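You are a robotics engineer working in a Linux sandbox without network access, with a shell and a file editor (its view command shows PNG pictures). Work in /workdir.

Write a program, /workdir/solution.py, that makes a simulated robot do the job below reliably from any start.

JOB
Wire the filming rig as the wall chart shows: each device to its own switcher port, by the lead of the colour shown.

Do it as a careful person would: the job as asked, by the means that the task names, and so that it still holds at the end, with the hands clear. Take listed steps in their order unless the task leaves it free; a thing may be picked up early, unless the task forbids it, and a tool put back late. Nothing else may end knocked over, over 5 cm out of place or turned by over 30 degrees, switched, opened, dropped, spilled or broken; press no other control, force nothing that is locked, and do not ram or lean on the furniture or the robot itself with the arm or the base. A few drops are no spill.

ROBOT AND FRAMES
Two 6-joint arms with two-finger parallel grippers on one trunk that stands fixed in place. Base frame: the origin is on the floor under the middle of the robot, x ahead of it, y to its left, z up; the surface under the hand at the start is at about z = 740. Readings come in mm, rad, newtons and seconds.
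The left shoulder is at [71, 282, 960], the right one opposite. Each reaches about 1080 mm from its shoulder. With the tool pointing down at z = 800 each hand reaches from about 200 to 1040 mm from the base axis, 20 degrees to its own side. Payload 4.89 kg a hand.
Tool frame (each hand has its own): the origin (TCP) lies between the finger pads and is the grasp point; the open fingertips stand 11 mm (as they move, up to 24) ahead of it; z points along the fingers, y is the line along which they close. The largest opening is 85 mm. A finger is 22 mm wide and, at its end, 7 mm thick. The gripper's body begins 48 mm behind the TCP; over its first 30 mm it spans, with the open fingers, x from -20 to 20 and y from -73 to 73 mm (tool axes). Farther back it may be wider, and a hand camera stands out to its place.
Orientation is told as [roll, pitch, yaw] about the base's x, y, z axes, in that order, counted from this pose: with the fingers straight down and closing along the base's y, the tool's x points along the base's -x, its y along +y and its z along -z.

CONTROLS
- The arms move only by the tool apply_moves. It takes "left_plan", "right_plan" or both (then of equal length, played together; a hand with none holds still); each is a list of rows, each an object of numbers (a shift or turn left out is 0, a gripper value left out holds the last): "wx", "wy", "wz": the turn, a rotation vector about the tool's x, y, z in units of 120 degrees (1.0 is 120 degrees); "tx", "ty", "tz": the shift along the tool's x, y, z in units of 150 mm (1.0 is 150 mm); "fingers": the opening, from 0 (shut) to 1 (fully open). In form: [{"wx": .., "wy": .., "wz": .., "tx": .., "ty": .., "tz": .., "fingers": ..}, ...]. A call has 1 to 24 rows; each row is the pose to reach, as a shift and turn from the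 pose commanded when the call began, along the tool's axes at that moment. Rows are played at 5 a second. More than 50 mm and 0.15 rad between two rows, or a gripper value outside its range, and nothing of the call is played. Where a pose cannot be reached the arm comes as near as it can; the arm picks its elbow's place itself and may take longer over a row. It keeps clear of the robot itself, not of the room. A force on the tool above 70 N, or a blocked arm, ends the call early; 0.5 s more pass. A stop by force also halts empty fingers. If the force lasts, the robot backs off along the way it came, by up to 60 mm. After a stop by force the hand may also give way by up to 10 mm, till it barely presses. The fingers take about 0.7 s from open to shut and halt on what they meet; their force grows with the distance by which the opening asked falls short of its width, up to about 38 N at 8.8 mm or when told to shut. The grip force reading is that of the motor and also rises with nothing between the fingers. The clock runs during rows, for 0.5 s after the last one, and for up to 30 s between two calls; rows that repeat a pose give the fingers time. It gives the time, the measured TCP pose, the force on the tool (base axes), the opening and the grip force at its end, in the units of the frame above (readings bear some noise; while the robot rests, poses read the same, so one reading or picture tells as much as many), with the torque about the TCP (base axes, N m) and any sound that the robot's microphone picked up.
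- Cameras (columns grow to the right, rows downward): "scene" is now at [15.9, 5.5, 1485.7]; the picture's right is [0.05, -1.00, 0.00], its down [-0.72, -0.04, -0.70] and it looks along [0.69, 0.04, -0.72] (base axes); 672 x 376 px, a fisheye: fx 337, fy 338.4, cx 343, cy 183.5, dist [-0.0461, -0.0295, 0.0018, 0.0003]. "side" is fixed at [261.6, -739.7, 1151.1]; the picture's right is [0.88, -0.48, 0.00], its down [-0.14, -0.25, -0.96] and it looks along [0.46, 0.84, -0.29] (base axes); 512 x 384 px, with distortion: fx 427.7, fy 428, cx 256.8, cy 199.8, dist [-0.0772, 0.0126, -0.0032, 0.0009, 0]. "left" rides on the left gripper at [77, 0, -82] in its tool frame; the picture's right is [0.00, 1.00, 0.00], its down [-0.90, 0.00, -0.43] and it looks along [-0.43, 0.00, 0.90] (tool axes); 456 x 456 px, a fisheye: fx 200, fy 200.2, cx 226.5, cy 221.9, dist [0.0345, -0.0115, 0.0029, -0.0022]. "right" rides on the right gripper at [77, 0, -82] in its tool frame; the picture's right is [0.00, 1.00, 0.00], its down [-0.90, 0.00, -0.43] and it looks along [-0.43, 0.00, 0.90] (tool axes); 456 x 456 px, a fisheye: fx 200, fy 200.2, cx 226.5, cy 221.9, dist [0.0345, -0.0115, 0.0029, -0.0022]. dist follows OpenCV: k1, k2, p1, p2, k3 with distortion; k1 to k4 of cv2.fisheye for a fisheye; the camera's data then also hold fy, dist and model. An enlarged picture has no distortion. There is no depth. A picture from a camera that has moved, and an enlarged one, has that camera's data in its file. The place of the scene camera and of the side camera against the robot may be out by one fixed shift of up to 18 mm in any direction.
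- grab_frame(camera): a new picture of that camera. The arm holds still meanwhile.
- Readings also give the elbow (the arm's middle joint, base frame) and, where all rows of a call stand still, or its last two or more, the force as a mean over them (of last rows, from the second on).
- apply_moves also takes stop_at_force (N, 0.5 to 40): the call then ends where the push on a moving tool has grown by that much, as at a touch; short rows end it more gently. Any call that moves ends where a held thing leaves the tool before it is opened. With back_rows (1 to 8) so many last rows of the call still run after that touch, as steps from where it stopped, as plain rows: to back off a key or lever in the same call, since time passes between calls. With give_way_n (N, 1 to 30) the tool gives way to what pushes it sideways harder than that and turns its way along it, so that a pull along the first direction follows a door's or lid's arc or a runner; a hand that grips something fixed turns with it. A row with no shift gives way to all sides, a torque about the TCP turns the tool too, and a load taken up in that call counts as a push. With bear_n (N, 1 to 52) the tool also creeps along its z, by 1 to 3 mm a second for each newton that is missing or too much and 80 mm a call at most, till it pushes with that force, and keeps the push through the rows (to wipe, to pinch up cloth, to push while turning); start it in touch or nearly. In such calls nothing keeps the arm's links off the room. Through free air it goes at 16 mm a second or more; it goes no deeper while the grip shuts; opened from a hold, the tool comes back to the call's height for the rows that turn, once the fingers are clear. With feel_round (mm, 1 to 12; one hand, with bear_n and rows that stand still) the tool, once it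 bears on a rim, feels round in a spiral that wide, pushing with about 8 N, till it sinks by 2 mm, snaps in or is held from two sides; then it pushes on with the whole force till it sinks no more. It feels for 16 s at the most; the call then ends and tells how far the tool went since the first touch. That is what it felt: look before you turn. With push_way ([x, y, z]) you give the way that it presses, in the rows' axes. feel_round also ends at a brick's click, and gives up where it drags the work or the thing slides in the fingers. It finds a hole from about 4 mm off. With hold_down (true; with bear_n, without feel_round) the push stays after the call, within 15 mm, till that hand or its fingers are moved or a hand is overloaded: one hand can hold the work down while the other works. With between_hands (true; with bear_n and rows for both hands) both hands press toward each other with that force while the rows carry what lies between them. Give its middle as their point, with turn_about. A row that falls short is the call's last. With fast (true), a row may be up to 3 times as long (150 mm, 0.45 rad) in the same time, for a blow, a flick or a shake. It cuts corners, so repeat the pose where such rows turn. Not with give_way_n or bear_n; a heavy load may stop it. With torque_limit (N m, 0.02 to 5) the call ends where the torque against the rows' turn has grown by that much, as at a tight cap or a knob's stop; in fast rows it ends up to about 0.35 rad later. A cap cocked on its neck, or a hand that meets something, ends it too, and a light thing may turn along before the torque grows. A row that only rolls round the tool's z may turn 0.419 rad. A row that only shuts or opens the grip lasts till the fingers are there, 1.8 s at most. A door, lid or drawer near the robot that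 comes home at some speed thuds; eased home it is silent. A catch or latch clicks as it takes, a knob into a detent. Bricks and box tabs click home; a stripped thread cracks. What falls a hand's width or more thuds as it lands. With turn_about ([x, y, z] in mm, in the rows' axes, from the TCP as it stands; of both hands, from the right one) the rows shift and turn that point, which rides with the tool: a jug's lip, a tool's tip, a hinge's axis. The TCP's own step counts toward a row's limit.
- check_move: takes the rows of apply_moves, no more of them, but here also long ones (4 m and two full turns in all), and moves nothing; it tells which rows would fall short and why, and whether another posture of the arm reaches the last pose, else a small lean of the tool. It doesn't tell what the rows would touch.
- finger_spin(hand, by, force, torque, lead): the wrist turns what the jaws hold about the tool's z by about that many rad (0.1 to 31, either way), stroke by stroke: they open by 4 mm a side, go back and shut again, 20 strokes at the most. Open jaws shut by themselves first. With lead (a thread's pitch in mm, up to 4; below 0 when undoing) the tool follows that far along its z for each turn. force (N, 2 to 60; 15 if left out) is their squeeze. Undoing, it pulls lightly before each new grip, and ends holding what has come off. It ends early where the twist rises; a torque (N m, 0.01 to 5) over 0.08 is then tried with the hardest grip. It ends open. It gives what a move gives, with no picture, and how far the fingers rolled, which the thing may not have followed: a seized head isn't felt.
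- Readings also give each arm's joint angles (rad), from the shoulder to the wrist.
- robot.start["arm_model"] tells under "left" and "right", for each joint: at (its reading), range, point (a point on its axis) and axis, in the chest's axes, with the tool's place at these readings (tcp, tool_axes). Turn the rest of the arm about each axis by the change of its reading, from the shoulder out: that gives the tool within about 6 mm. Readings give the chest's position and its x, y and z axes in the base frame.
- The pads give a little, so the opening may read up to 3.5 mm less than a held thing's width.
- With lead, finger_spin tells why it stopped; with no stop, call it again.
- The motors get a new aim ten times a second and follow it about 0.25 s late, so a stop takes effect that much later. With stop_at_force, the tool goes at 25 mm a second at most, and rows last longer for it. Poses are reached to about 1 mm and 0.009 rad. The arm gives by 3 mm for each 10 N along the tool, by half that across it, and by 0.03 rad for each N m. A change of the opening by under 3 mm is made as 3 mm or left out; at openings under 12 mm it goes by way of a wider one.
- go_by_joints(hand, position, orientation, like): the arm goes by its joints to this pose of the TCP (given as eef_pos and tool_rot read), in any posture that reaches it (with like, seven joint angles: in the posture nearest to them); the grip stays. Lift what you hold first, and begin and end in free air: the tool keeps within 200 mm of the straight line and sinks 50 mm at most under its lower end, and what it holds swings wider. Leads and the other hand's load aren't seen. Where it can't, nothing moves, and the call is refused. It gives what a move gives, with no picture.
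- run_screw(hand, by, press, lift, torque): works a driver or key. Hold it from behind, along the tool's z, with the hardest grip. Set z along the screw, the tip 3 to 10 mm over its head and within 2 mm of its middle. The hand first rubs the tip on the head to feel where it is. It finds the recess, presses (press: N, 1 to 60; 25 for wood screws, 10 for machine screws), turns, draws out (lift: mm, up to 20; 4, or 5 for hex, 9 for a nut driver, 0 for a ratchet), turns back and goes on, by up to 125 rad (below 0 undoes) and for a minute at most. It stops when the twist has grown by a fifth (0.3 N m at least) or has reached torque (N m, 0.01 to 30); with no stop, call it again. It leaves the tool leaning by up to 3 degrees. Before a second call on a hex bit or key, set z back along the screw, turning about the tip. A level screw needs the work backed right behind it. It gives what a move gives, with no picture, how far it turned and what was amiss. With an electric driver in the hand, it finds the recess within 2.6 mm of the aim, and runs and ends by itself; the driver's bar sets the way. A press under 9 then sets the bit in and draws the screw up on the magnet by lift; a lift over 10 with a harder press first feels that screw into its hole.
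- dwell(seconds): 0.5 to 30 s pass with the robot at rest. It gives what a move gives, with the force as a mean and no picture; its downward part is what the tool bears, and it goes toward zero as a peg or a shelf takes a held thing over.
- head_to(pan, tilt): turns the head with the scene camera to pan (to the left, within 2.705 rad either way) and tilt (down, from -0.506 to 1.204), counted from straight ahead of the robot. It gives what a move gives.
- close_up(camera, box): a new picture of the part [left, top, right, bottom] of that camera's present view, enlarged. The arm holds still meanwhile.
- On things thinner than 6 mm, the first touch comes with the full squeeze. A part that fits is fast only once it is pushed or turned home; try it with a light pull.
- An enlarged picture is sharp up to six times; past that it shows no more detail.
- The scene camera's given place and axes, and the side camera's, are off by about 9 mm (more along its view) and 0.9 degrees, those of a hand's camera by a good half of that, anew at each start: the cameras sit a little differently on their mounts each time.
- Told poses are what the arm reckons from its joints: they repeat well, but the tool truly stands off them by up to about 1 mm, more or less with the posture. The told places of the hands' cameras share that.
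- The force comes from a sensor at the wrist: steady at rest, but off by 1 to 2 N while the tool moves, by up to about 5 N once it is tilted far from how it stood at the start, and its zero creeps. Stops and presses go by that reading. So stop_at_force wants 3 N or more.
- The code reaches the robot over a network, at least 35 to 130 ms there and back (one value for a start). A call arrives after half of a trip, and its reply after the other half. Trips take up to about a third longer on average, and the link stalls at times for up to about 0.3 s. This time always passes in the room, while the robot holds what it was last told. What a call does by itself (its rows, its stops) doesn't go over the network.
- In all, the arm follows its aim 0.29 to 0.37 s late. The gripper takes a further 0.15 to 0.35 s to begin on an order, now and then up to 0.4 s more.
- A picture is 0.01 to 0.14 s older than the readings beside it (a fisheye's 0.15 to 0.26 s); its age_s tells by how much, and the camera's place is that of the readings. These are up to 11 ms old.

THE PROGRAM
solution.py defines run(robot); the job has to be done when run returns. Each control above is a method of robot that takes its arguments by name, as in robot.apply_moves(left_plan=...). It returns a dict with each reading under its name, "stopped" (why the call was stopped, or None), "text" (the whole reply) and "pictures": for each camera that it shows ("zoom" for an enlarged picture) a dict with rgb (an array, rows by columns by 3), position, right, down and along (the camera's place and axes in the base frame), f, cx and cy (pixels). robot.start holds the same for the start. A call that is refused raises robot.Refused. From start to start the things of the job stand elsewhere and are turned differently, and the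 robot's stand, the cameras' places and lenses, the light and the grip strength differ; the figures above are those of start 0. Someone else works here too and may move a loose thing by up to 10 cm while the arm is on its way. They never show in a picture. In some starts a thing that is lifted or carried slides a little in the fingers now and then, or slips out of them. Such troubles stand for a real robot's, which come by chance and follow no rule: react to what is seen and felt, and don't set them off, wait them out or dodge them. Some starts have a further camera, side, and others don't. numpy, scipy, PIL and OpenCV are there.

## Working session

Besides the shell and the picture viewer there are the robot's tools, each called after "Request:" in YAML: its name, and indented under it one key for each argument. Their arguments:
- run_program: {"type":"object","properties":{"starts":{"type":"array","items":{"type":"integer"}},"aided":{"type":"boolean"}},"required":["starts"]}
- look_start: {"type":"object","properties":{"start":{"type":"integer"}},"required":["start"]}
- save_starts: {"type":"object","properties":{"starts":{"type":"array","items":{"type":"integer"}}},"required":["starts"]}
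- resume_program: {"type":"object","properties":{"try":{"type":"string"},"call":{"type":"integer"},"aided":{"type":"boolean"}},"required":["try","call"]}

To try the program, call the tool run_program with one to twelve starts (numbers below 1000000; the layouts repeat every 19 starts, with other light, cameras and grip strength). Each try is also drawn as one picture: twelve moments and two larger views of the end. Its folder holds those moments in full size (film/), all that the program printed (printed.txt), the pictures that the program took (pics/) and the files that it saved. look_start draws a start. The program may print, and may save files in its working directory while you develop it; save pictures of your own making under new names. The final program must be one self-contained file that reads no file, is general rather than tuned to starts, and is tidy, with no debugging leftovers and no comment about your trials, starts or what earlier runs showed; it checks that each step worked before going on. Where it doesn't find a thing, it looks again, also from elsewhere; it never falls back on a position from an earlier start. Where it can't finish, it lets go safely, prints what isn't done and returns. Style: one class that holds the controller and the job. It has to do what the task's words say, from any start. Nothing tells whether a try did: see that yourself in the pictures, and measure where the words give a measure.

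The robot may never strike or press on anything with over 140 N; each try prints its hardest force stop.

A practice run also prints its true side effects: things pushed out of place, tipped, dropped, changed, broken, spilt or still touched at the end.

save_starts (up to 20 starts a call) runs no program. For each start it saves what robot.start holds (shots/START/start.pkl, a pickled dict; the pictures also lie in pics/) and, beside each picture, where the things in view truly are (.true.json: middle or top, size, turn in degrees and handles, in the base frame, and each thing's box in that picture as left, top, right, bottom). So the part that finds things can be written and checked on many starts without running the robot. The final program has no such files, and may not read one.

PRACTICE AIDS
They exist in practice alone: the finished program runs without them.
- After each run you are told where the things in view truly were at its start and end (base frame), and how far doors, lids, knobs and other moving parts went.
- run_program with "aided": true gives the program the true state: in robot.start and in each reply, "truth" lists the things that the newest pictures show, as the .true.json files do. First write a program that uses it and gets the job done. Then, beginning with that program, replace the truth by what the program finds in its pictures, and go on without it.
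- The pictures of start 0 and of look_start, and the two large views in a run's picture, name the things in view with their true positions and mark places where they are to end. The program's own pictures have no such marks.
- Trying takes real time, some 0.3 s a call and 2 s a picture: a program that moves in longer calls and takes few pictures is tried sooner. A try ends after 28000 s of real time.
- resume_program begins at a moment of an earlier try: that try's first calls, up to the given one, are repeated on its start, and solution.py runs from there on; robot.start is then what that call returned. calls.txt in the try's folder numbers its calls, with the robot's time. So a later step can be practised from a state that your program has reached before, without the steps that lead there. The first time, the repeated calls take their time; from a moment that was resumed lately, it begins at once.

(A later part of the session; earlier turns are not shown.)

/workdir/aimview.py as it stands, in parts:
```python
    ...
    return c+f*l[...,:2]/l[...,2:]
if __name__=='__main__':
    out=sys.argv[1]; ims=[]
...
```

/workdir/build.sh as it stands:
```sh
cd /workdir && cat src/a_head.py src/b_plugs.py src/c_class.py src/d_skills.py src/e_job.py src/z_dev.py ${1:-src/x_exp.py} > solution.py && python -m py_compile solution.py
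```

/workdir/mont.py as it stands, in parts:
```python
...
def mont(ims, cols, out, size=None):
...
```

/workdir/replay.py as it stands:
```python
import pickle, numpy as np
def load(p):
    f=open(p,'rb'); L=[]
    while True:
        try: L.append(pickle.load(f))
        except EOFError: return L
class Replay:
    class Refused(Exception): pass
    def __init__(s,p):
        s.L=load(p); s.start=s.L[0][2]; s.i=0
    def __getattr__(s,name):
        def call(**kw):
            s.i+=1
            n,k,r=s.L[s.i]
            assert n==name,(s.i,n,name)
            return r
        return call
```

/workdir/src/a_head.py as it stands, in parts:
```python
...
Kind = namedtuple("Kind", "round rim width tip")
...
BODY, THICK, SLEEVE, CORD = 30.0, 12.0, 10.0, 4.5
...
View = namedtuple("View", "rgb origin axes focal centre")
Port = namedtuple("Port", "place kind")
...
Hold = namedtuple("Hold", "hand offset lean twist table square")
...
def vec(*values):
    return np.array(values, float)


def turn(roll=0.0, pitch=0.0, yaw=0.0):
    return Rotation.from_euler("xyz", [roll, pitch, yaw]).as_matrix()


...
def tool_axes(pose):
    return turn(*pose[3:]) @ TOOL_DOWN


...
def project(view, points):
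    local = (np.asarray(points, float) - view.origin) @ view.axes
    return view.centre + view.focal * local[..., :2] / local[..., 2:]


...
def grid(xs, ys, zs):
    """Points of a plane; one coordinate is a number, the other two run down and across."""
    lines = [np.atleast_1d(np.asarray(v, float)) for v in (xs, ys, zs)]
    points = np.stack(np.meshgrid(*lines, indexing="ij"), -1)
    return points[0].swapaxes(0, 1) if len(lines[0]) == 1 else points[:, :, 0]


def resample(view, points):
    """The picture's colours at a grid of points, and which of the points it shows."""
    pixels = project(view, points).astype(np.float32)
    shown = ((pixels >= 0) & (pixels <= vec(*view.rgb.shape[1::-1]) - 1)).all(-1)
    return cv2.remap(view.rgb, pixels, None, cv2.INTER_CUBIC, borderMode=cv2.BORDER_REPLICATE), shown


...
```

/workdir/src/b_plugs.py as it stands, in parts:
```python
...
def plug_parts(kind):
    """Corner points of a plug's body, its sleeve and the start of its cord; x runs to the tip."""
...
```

View /workdir/v/aim9.png

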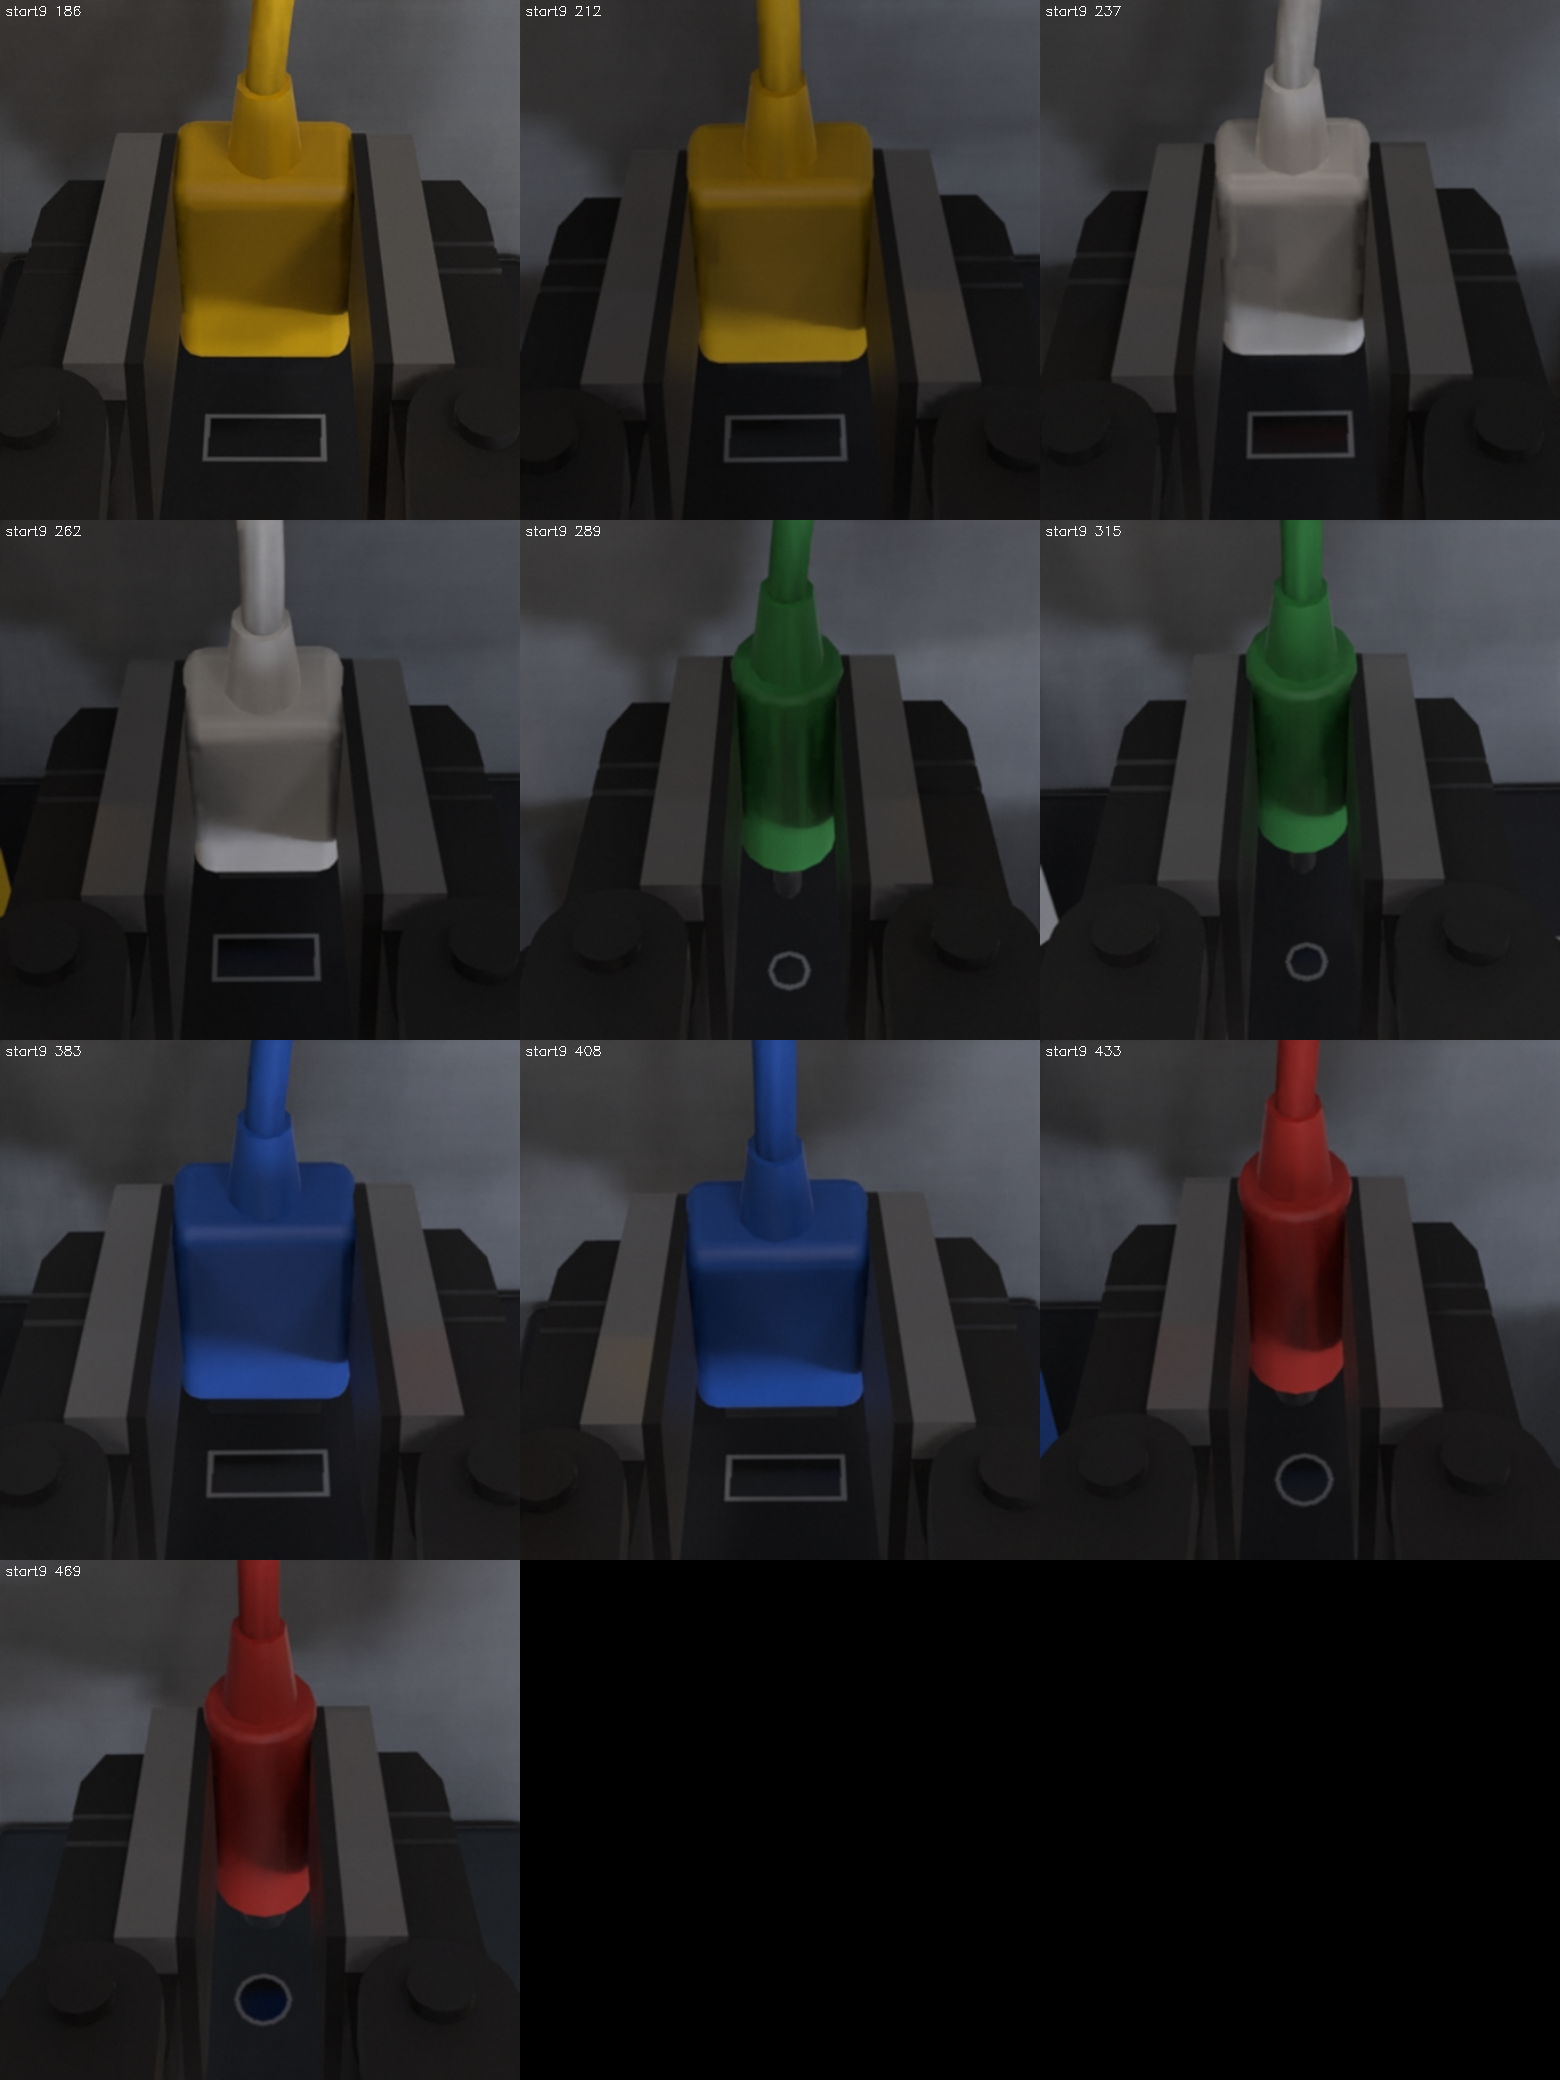

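```bash
cd /workdir && grep -E "SETBACK|take|  > apply_moves [A-Za-z]" runs/011_start7/dbg.txt | cut -c1-200 | tail -34; grep -B3 SETBACK runs/011_start1/dbg.txt runs/011_start13/dbg.txt | cut -c1-220; python - <<'EOF'
import replay
L=replay.load('runs/011_start7/log.pkl')
for i,(n,k,r) in enumerate(L):
    if r.get('stopped'):
        print(i,n,{a:b for a,b in k.items() if 'plan' not in a},r['text'][:700]); break
EOF
```

```text
[54 47s]   take green left [-267.627  107.335    6.   ] 95.85 1.0 5 True short 2.394 [-1.    -0.104  8.   ]
[92 98s]   take white left [-58.122 256.54    6.   ] 82.849 1 4 False short 0.079 [-0.199 -0.201  0.6  ]
[121 136s]   take red left [-72.215 154.168   6.   ] 84.863 1.0 5 True short 2.094 [-1.301  0.194  6.6  ]
[151 176s]   take blue left [-73.07  320.685   6.   ] 89.457 1.0 5 True short 2.212 [-1.297 -0.606  6.9  ]
[187 224s]   take yellow right [-255.996 -364.491    6.   ] -86.287 1.0 5 True short 2.012 [-1.598 -0.507  8.2  ]
[212 260s]   take yellow left [-216.336   54.387    6.   ] 92.785 1.0 5 True short 2.212 [-1.2    0.095  5.8  ]
[237 295s]   take white left [-181.921  456.049    6.   ] -89.401 1.0 5 True short 2.185 [-1.499 -0.207  8.8  ]
[263 333s]   take white left [-193.102  168.28     6.   ] 87.732 1.0 5 True short 2.285 [-1.999 -0.309  5.9  ]
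[288 366s]   take green left [-267.699  525.353    6.   ] -92.695 1.0 5 True short 2.194 [-1.397 -0.806  5.7  ]
[316 407s]   take green left [-225.969  177.633    6.   ] 86.744 1.0 5 True short 2.294 [-1.2    0.095  5.4  ]
[342 442s]   take blue left [-328.477  527.908    6.   ] -93.037 1.0 5 True short 2.212 [-1.491 -2.107  9.   ]
[367 477s]   take blue left [-250.42   390.505    6.   ] 100.607 1.0 5 True short 2.212 [-0.797 -0.803  6.5  ]
[392 510s]   > apply_moves stopped in row 6 (left hand): the force on the tool changed by as much as was asked; the commanded pose now li 
[392 510s]   take red left [-370.472  455.1      6.   ] -90.175 1.0 5 True short 2.494 [-0.503  0.798  0.3  ]
[392 510s] SETBACK the fingers landed on something beside the red plug
[403 524s]   > apply_moves stopped in row 6 (left hand): the force on the tool changed by as much as was asked; the commanded pose now li 
[403 524s]   take red left [-370.259  455.053    6.   ] -90.35 1.0 5 True short 2.194 [-0.6    0.097  0.1  ]
[403 524s] SETBACK the fingers landed on something beside the red plug
[414 540s]   > apply_moves stopped in row 6 (left hand): the force on the tool changed by as much as was asked; the commanded pose now li 
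[414 540s]   take red left [-370.628  455.466    6.   ] -90.301 1.0 5 True short 2.194 [0.198 0.401 0.8  ]
[414 540s] SETBACK the fingers landed on something beside the red plug
[425 555s]   > apply_moves stopped in row 6 (left hand): the force on the tool changed by as much as was asked; the commanded pose now li 
[425 555s]   take red left [-370.447  455.168    6.   ] -90.133 1.0 5 True short 2.294 [-0.302  0.499  0.4  ]
[425 555s] SETBACK the fingers landed on something beside the red plug
[436 570s]   > apply_moves stopped in row 6 (left hand): the force on the tool changed by as much as was asked; the commanded pose now li 
[436 570s]   take red left [-370.277  455.154    6.   ] -90.1 1.0 5 True short 2.394 [-0.103  0.8    0.5  ]
[436 570s] SETBACK the fingers landed on something beside the red plug
[447 584s]   take red left [-370.426  455.03     6.   ] -90.349 1.0 5 True short 2.394 [-1.097 -0.805  6.9  ]
[473 620s]   take red left [-290.133  495.388    6.   ] 95.985 1.0 5 True short 2.294 [-1.093 -1.705  5.8  ]
runs/011_start1/dbg.txt-[294 422s] WIRE green
runs/011_start1/dbg.txt-[304 440s]   > apply_moves stopped in row 6 (left hand): the force on the tool changed by as much as was asked; the commanded pose now li 
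runs/011_start1/dbg.txt-[304 440s]   take green left [-266.397  524.411    6.   ] -93.047 1.0 5 True short 7.294 [ 0.503 -0.798  1.9  ]
runs/011_start1/dbg.txt:[304 440s] SETBACK the fingers landed on something beside the green plug
392 apply_moves {'stop_at_force': 18} time_s: 510.3
left_eef_pos: [335.2, 588.2, 766.0]
left_tool_rot: [-0.002, -0.213, -1.578]
left_force: [-0.5, 0.8, 0.3]
left_wrist_torque: [-0.08, -0.06, 0.04]
left_gripper_width: 22.4
left_grasp_force: 0.1
left_joint angles: [-1.061, 0.162, 0.0, 2.562, 2.536, 1.47, -2.648]
left_elbow: [100.2, 476.9, 1379.0]
right_eef_pos: [448.4, -598.9, 1028.8]
right_tool_rot: [0.004, -0.004, -0.005]
right_force: [1.0, 0.9, 0.3]
right_wrist_torque: [-0.14, 0.15, 0.01]
right_gripper_width: 28.8
right_grasp_force: 0.1
right_joint angles: [-0.754, -0.169, 0.0, 2.019, 1.852, 1.566, -0.747]
right_elbow: [13.0, -365.9, 1378.8]
left joints allow a turn about the tool's z of: [0.349, -5.585]
chest position: [-0.0, 
```

```bash
cd /workdir && cat > inhand.py <<'EOF'
import sys, pickle, glob, numpy as np, cv2, os
os.makedirs('/tmp/w',exist_ok=True)
src=open('src/a_head.py').read()+open('src/b_plugs.py').read()
VERBOSE=False
exec(src)
def load(f):
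    view,pose,held,port=pickle.load(open(f,'rb'))
    view=View(*view); held=Hold(*held); port=Port(port[0],Kind(*port[1]))
    upright=np.r_[0,0,0,0,-held.lean,held.twist]
    R=tool_axes(pose)@tool_axes(upright).T
    return view,pose[:3]-R@held.offset,R,port.kind
def profile(view,place,R,kind,s):
    # brightness along the plug's top line
    w=2.0 if kind.round else kind.width/2-4
    pts=grid(s,np.arange(-w,w+.01,.25),THICK/2)
    rgb,_=resample(view,place+pts@R.T)
    return rgb.astype(float).mean(1)
if __name__=='__main__':
    ims=[]
    for f in sys.argv[2:]:
        view,place,R,kind=load(f)
        im=view.rgb[...,::-1].copy()
        for part in plug_parts(kind):
            px=project(view,place+part@R.T)
            cv2.polylines(im,[cv2.convexHull(np.round(px*16).astype(np.int32))],True,(255,0,255),1,cv2.LINE_AA,4)
        cv2.putText(im,f.split('/')[1][4:]+' '+f.split('/')[-1][:3],(5,15),0,0.45,(255,255,255),1)
        ims.append(im[:,130:330])
    import mont
    mont.mont(ims,10,sys.argv[1])
EOF
python inhand.py v/inh.png $(for s in 9 1 7 13; do ls runs/011_start$s/keep/*aim* | awk 'NR%2==0'; done)
```

```text
(no output)
```

View /workdir/v/inh.png

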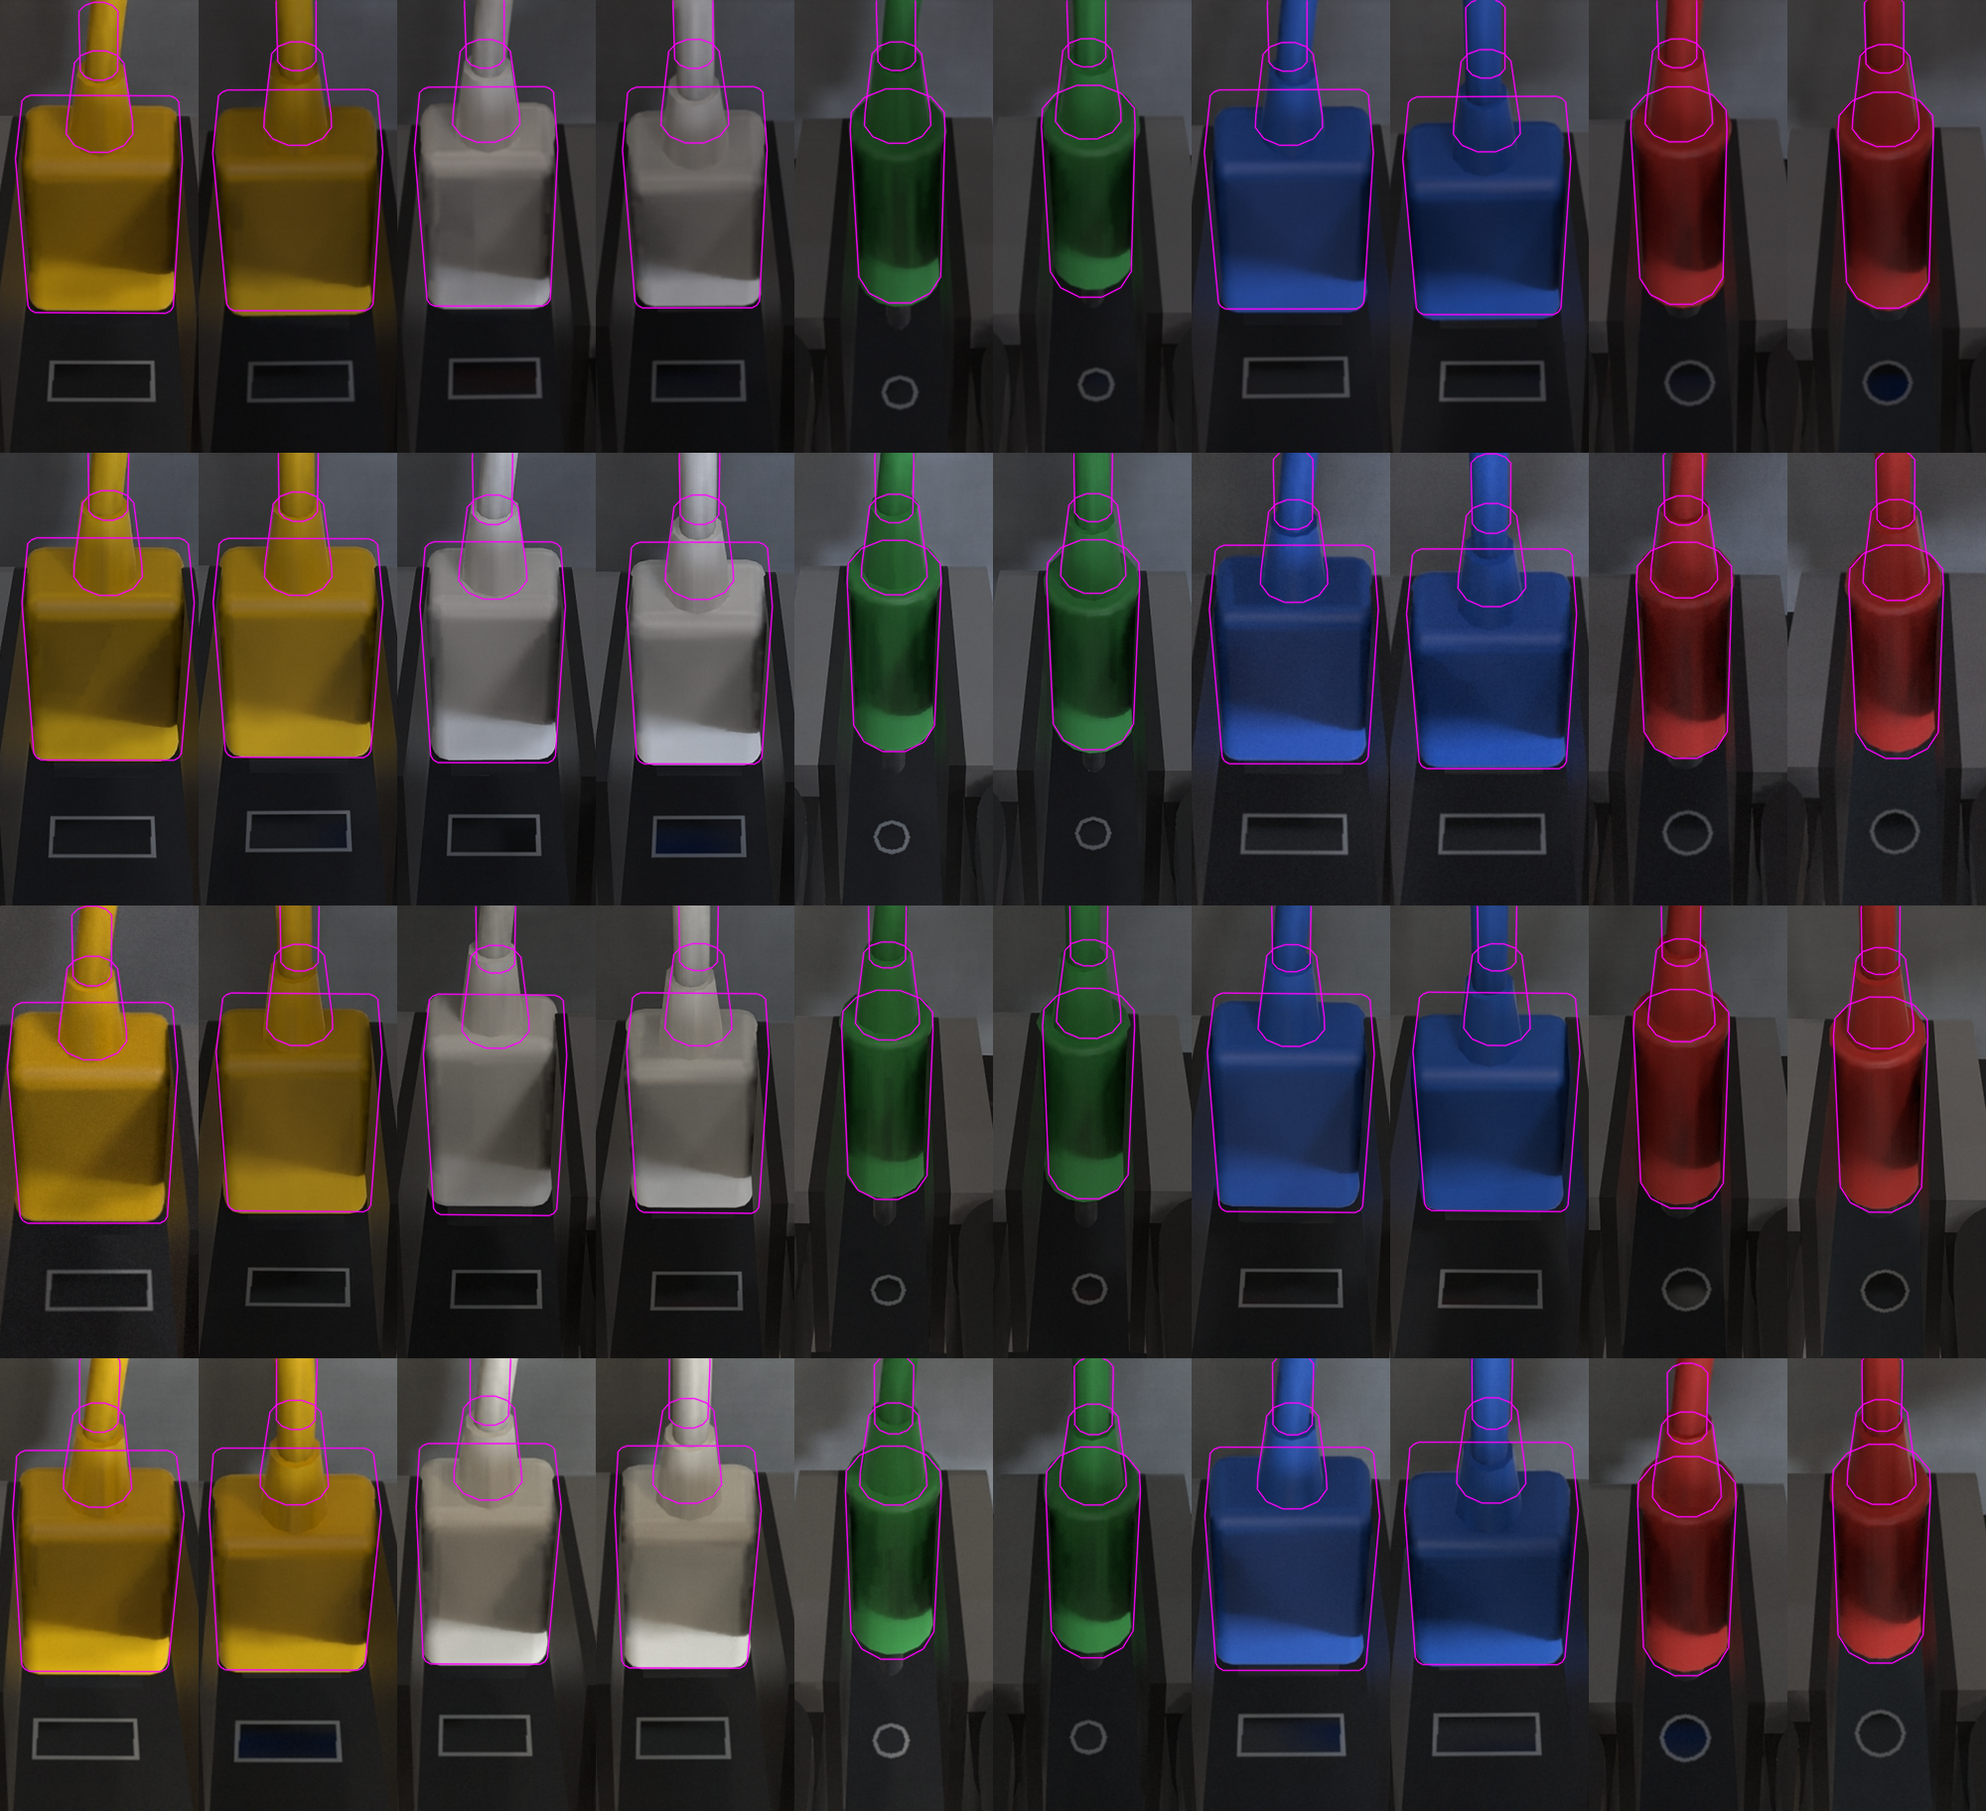

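```bash
cd /workdir && cat > inhand2.py <<'EOF'
from inhand import *
def plug_edges(kind):
    """Points on the edges that cross a plug as seen from behind and above."""
    share = np.linspace(-1, 1, 9)
    outer = np.sign(share + 0.1) * (1 - abs(share) / 4)
    end, top = BODY / 2 - 0.4, THICK / 2 - 0.4
    if kind.round:
        arcs = ((end, top, 0.8 * share), (-end, top, 0.8 * share), (-end, -top, 1.1 * outer))
        edges = [np.column_stack([x + 0 * a, abs(r) * np.sin(a), r * np.cos(a)]) for x, r, a in arcs]
    else:
        lines = ((end, top, share), (-end, top, share), (-end, -top, outer))
        edges = [np.column_stack([x + 0 * y, (kind.width / 2 - 2) * y, z + 0 * y]) for x, z, y in lines]
    edges.append(np.column_stack([-BODY / 2 - SLEEVE + 0 * share, 2.6 * np.sin(share), 2.6 * np.cos(share)]))
    return edges
PIV=vec(BODY/2,0,-THICK/2)
def fit_held(view,place,R,kind,use=(0,1,2,3)):
    img=cv2.GaussianBlur(np.log(view.rgb.astype(np.float32)+10),(0,0),1.5)
    g=np.linalg.norm(np.gradient(img,axis=0),axis=-1)
    g=np.sqrt(g)
    E=plug_edges(kind)
    pts=np.vstack([E[i] for i in use])
    shifts=np.arange(-8,8.01,.2); pitches=np.radians(np.arange(-15,25.1,.5))
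    turned=np.array([(pts-PIV)@turn(pitch=p).T+PIV for p in pitches])
    P=turned[:,None]+shifts[None,:,None,None]*vec(1,0,0)
    px=project(view,place+P@R.T)
    S=ndimage.map_coordinates(g,[px[...,1],px[...,0]],order=1).mean(-1)
    i,j=np.unravel_index(S.argmax(),S.shape)
    return shifts[j],pitches[i],S[i,j],px[i,j],S
if __name__=='__main__':
    ims=[]
    fs=sys.argv[2:]
    for f0,f in zip(fs[::2],fs[1::2]):
        a=fit_held(*load(f0))
        view,place,R,kind=load(f)
        dx,p,s,px,S=fit_held(view,place,R,kind)
        others=[fit_held(view,place,R,kind,u) for u in ((0,1),(0,2),(0,3))]
        print(f[5:],kind.width,kind.tip,'| %.1f %.1f %.2f | %.1f %.1f %.2f |'%(a[0],np.degrees(a[1]),a[2],dx,np.degrees(p),s),[(round(o[0],1),round(np.degrees(o[1]),1)) for o in others].__repr__().replace('np.float64',''))
        im=view.rgb[...,::-1].copy()
        for q in px: cv2.circle(im,tuple(np.round(q*16).astype(int)),16,(255,0,255),-1,cv2.LINE_AA,4)
        cv2.putText(im,'%.1f %.1f'%(dx,np.degrees(p)),(140,345),0,0.6,(255,255,255),1)
        ims.append(im[:350,130:330])
    import mont
    mont.mont(ims,10,sys.argv[1])
EOF
python inhand2.py v/inh.png $(for s in 9 1 7 13; do ls runs/011_start$s/keep/*aim*; done)
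```

```text
011_start9/keep/186_aim.pkl 20.0 9.0 | -0.2 3.5 0.40 | -0.4 3.0 0.39 | [((-0.6), (3.0)), ((-0.8), (4.5)), ((-0.2), (1.5))]
011_start9/keep/212_aim.pkl 20.0 9.0 | 0.8 2.5 0.36 | 1.2 2.5 0.37 | [((1.2), (2.0)), ((1.0), (3.5)), ((1.8), (0.0))]
011_start9/keep/237_aim.pkl 17.0 9.0 | 0.2 4.0 0.35 | 0.6 3.5 0.36 | [((0.4), (4.5)), ((0.6), (3.5)), ((1.4), (-0.5))]
011_start9/keep/262_aim.pkl 17.0 9.0 | -1.6 9.5 0.34 | -1.6 9.5 0.35 | [((-1.6), (10.0)), ((-1.6), (9.5)), ((-1.0), (6.5))]
011_start9/keep/289_aim.pkl 12.0 14.0 | 1.4 -2.5 0.34 | 2.0 -3.5 0.33 | [((1.2), (0.0)), ((2.2), (-4.0)), ((-1.2), (16.5))]
011_start9/keep/315_aim.pkl 12.0 14.0 | -2.2 4.0 0.34 | -2.0 4.0 0.32 | [((-2.2), (4.5)), ((-1.8), (3.0)), ((-4.2), (19.5))]
011_start9/keep/383_aim.pkl 20.0 9.0 | 1.2 2.5 0.33 | 0.8 3.0 0.33 | [((1.6), (-1.0)), ((0.8), (3.5)), ((-1.6), (18.5))]
011_start9/keep/408_aim.pkl 20.0 9.0 | 1.4 5.5 0.34 | 0.4 7.0 0.32 | [((8.0), (23.5)), ((0.4), (7.0)), ((-1.2), (18.0))]
011_start9/keep/433_aim.pkl 12.0 10.0 | 2.4 -4.0 0.34 | 2.0 -3.5 0.33 | [((1.6), (-1.0)), ((2.4), (-5.0)), ((-1.2), (16.5))]
011_start9/keep/469_aim.pkl 12.0 10.0 | 2.6 -4.5 0.34 | 1.8 -4.0 0.34 | [((1.4), (-1.5)), ((2.2), (-5.0)), ((-1.4), (16.0))]
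011_start1/keep/195_aim.pkl 20.0 9.0 | -0.2 2.5 0.37 | 0.6 1.5 0.38 | [((0.8), (0.0)), ((0.4), (2.0)), ((1.2), (-2.0))]
011_start1/keep/221_aim.pkl 20.0 9.0 | -1.0 2.5 0.35 | 0.6 0.5 0.39 | [((0.4), (0.5)), ((0.2), (1.5)), ((-2.0), (15.0))]
011_start1/keep/259_aim.pkl 17.0 9.0 | -0.6 2.5 0.37 | -0.4 2.0 0.39 | [((-0.4), (2.0)), ((-0.4), (2.0)), ((0.4), (-2.0))]
011_start1/keep/286_aim.pkl 17.0 9.0 | -0.8 6.0 0.38 | -0.2 5.5 0.39 | [((-0.2), (5.5)), ((-0.2), (5.5)), ((0.4), (2.0))]
011_start1/keep/334_aim.pkl 12.0 14.0 | 1.0 -4.0 0.33 | 1.0 -3.5 0.34 | [((0.6), (-1.0)), ((1.2), (-4.0)), ((-2.4), (16.5))]
011_start1/keep/362_aim.pkl 12.0 14.0 | 1.0 -1.0 0.33 | 1.4 -1.0 0.33 | [((1.0), (1.5)), ((1.6), (-2.0)), ((-1.4), (17.5))]
011_start1/keep/390_aim.pkl 20.0 9.0 | -1.0 5.0 0.32 | -1.0 5.0 0.32 | [((-0.6), (2.5)), ((-1.0), (5.0)), ((-0.4), (1.5))]
011_start1/keep/414_aim.pkl 20.0 9.0 | -1.0 8.5 0.34 | -1.4 9.0 0.32 | [((8.0), (22.0)), ((-1.4), (9.0)), ((-2.6), (19.0))]
011_start1/keep/441_aim.pkl 12.0 10.0 | 0.4 -3.5 0.38 | 1.2 -3.5 0.38 | [((0.6), (-1.0)), ((1.2), (-4.0)), ((0.6), (-1.5))]
011_start1/keep/466_aim.pkl 12.0 10.0 | -2.0 3.0 0.35 | -1.6 2.5 0.33 | [((-1.4), (2.5)), ((-1.2), (1.0)), ((-4.0), (18.5))]
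011_start7/keep/194_aim.pkl 20.0 9.0 | -0.4 3.5 0.37 | -0.2 2.5 0.37 | [((-0.2), (2.0)), ((-0.4), (3.5)), ((-2.4), (16.0))]
011_start7/keep/219_aim.pkl 20.0 9.0 | -0.4 5.0 0.35 | 0.2 4.5 0.36 | [((0.6), (2.5)), ((0.2), (4.5)), ((-1.8), (17.5))]
011_start7/keep/245_aim.pkl 17.0 9.0 | -1.6 3.0 0.31 | -2.0 3.5 0.33 | [((-1.6), (1.0)), ((-2.2), (4.0)), ((-1.0), (-2.0))]
011_start7/keep/270_aim.pkl 17.0 9.0 | -2.0 9.0 0.35 | -2.4 9.5 0.36 | [((-2.2), (8.5)), ((-2.4), (9.5)), ((-4.2), (23.5))]
011_start7/keep/296_aim.pkl 12.0 14.0 | 0.4 -3.5 0.33 | 0.6 -3.0 0.33 | [((0.4), (-1.0)), ((1.0), (-4.0)), ((-2.6), (17.5))]
011_start7/keep/323_aim.pkl 12.0 14.0 | 1.2 -1.0 0.29 | 1.2 -0.5 0.29 | [((1.2), (0.0)), ((1.2), (0.0)), ((-1.8), (18.0))]
011_start7/keep/350_aim.pkl 20.0 9.0 | -1.8 5.5 0.30 | -1.6 5.5 0.31 | [((-1.2), (3.5)), ((-1.6), (5.5)), ((-0.8), (1.5))]
011_start7/keep/374_aim.pkl 20.0 9.0 | -1.2 9.0 0.34 | -1.2 9.0 0.32 | [((-0.8), (6.5)), ((-1.2), (9.0)), ((-2.8), (21.0))]
011_start7/keep/455_aim.pkl 12.0 10.0 | -0.2 -1.5 0.30 | 0.2 -3.5 0.35 | [((-0.2), (-1.0)), ((0.6), (-4.5)), ((0.2), (-2.0))]
011_start7/keep/480_aim.pkl 12.0 10.0 | -0.2 1.5 0.32 | -0.6 1.5 0.32 | [((-1.0), (3.5)), ((-0.4), (1.0)), ((-3.4), (20.0))]
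011_start13/keep/227_aim.pkl 20.0 9.0 | 0.4 4.5 0.38 | 0.4 4.5 0.38 | [((0.8), (2.5)), ((0.4), (4.5)), ((1.2), (1.0))]
011_start13/keep/253_aim.pkl 20.0 9.0 | -0.6 9.0 0.37 | 0.2 6.5 0.37 | [((-0.2), (7.0)), ((-0.4), (8.5)), ((-2.0), (21.0))]
011_start13/keep/292_aim.pkl 17.0 9.0 | 0.2 3.5 0.36 | 0.2 3.5 0.37 | [((0.4), (2.5)), ((0.2), (3.5)), ((-2.2), (19.5))]
011_start13/keep/319_aim.pkl 17.0 9.0 | -0.4 6.5 0.35 | -0.4 6.0 0.37 | [((-0.4), (5.5)), ((-0.4), (6.0)), ((0.2), (3.0))]
011_start13/keep/346_aim.pkl 12.0 14.0 | -0.8 -0.5 0.35 | -0.6 -0.5 0.35 | [((-0.6), (0.0)), ((-0.4), (-1.5)), ((-3.2), (16.0))]
011_start13/keep/372_aim.pkl 12.0 14.0 | -1.0 2.0 0.38 | -1.2 2.0 0.37 | [((-1.0), (2.0)), ((-0.6), (0.0)), ((-0.8), (1.5))]
011_start13/keep/399_aim.pkl 20.0 9.0 | 2.4 -2.5 0.34 | 2.6 -2.5 0.32 | [((8.0), (20.0)), ((-1.8), (5.5)), ((-1.0), (1.5))]
011_start13/keep/423_aim.pkl 20.0 9.0 | -1.0 9.5 0.32 | -0.8 9.5 0.33 | [((-0.6), (7.5)), ((-0.6), (9.0)), ((-2.2), (20.5))]
011_start13/keep/450_aim.pkl 12.0 10.0 | -0.6 -0.5 0.39 | -0.2 -1.0 0.38 | [((-0.2), (-0.5)), ((0.4), (-3.0)), ((-0.2), (-1.0))]
011_start13/keep/475_aim.pkl 12.0 10.0 | -1.0 3.0 0.34 | -1.2 3.0 0.35 | [((-1.0), (3.0)), ((-0.8), (1.5)), ((-3.2), (18.0))]
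```

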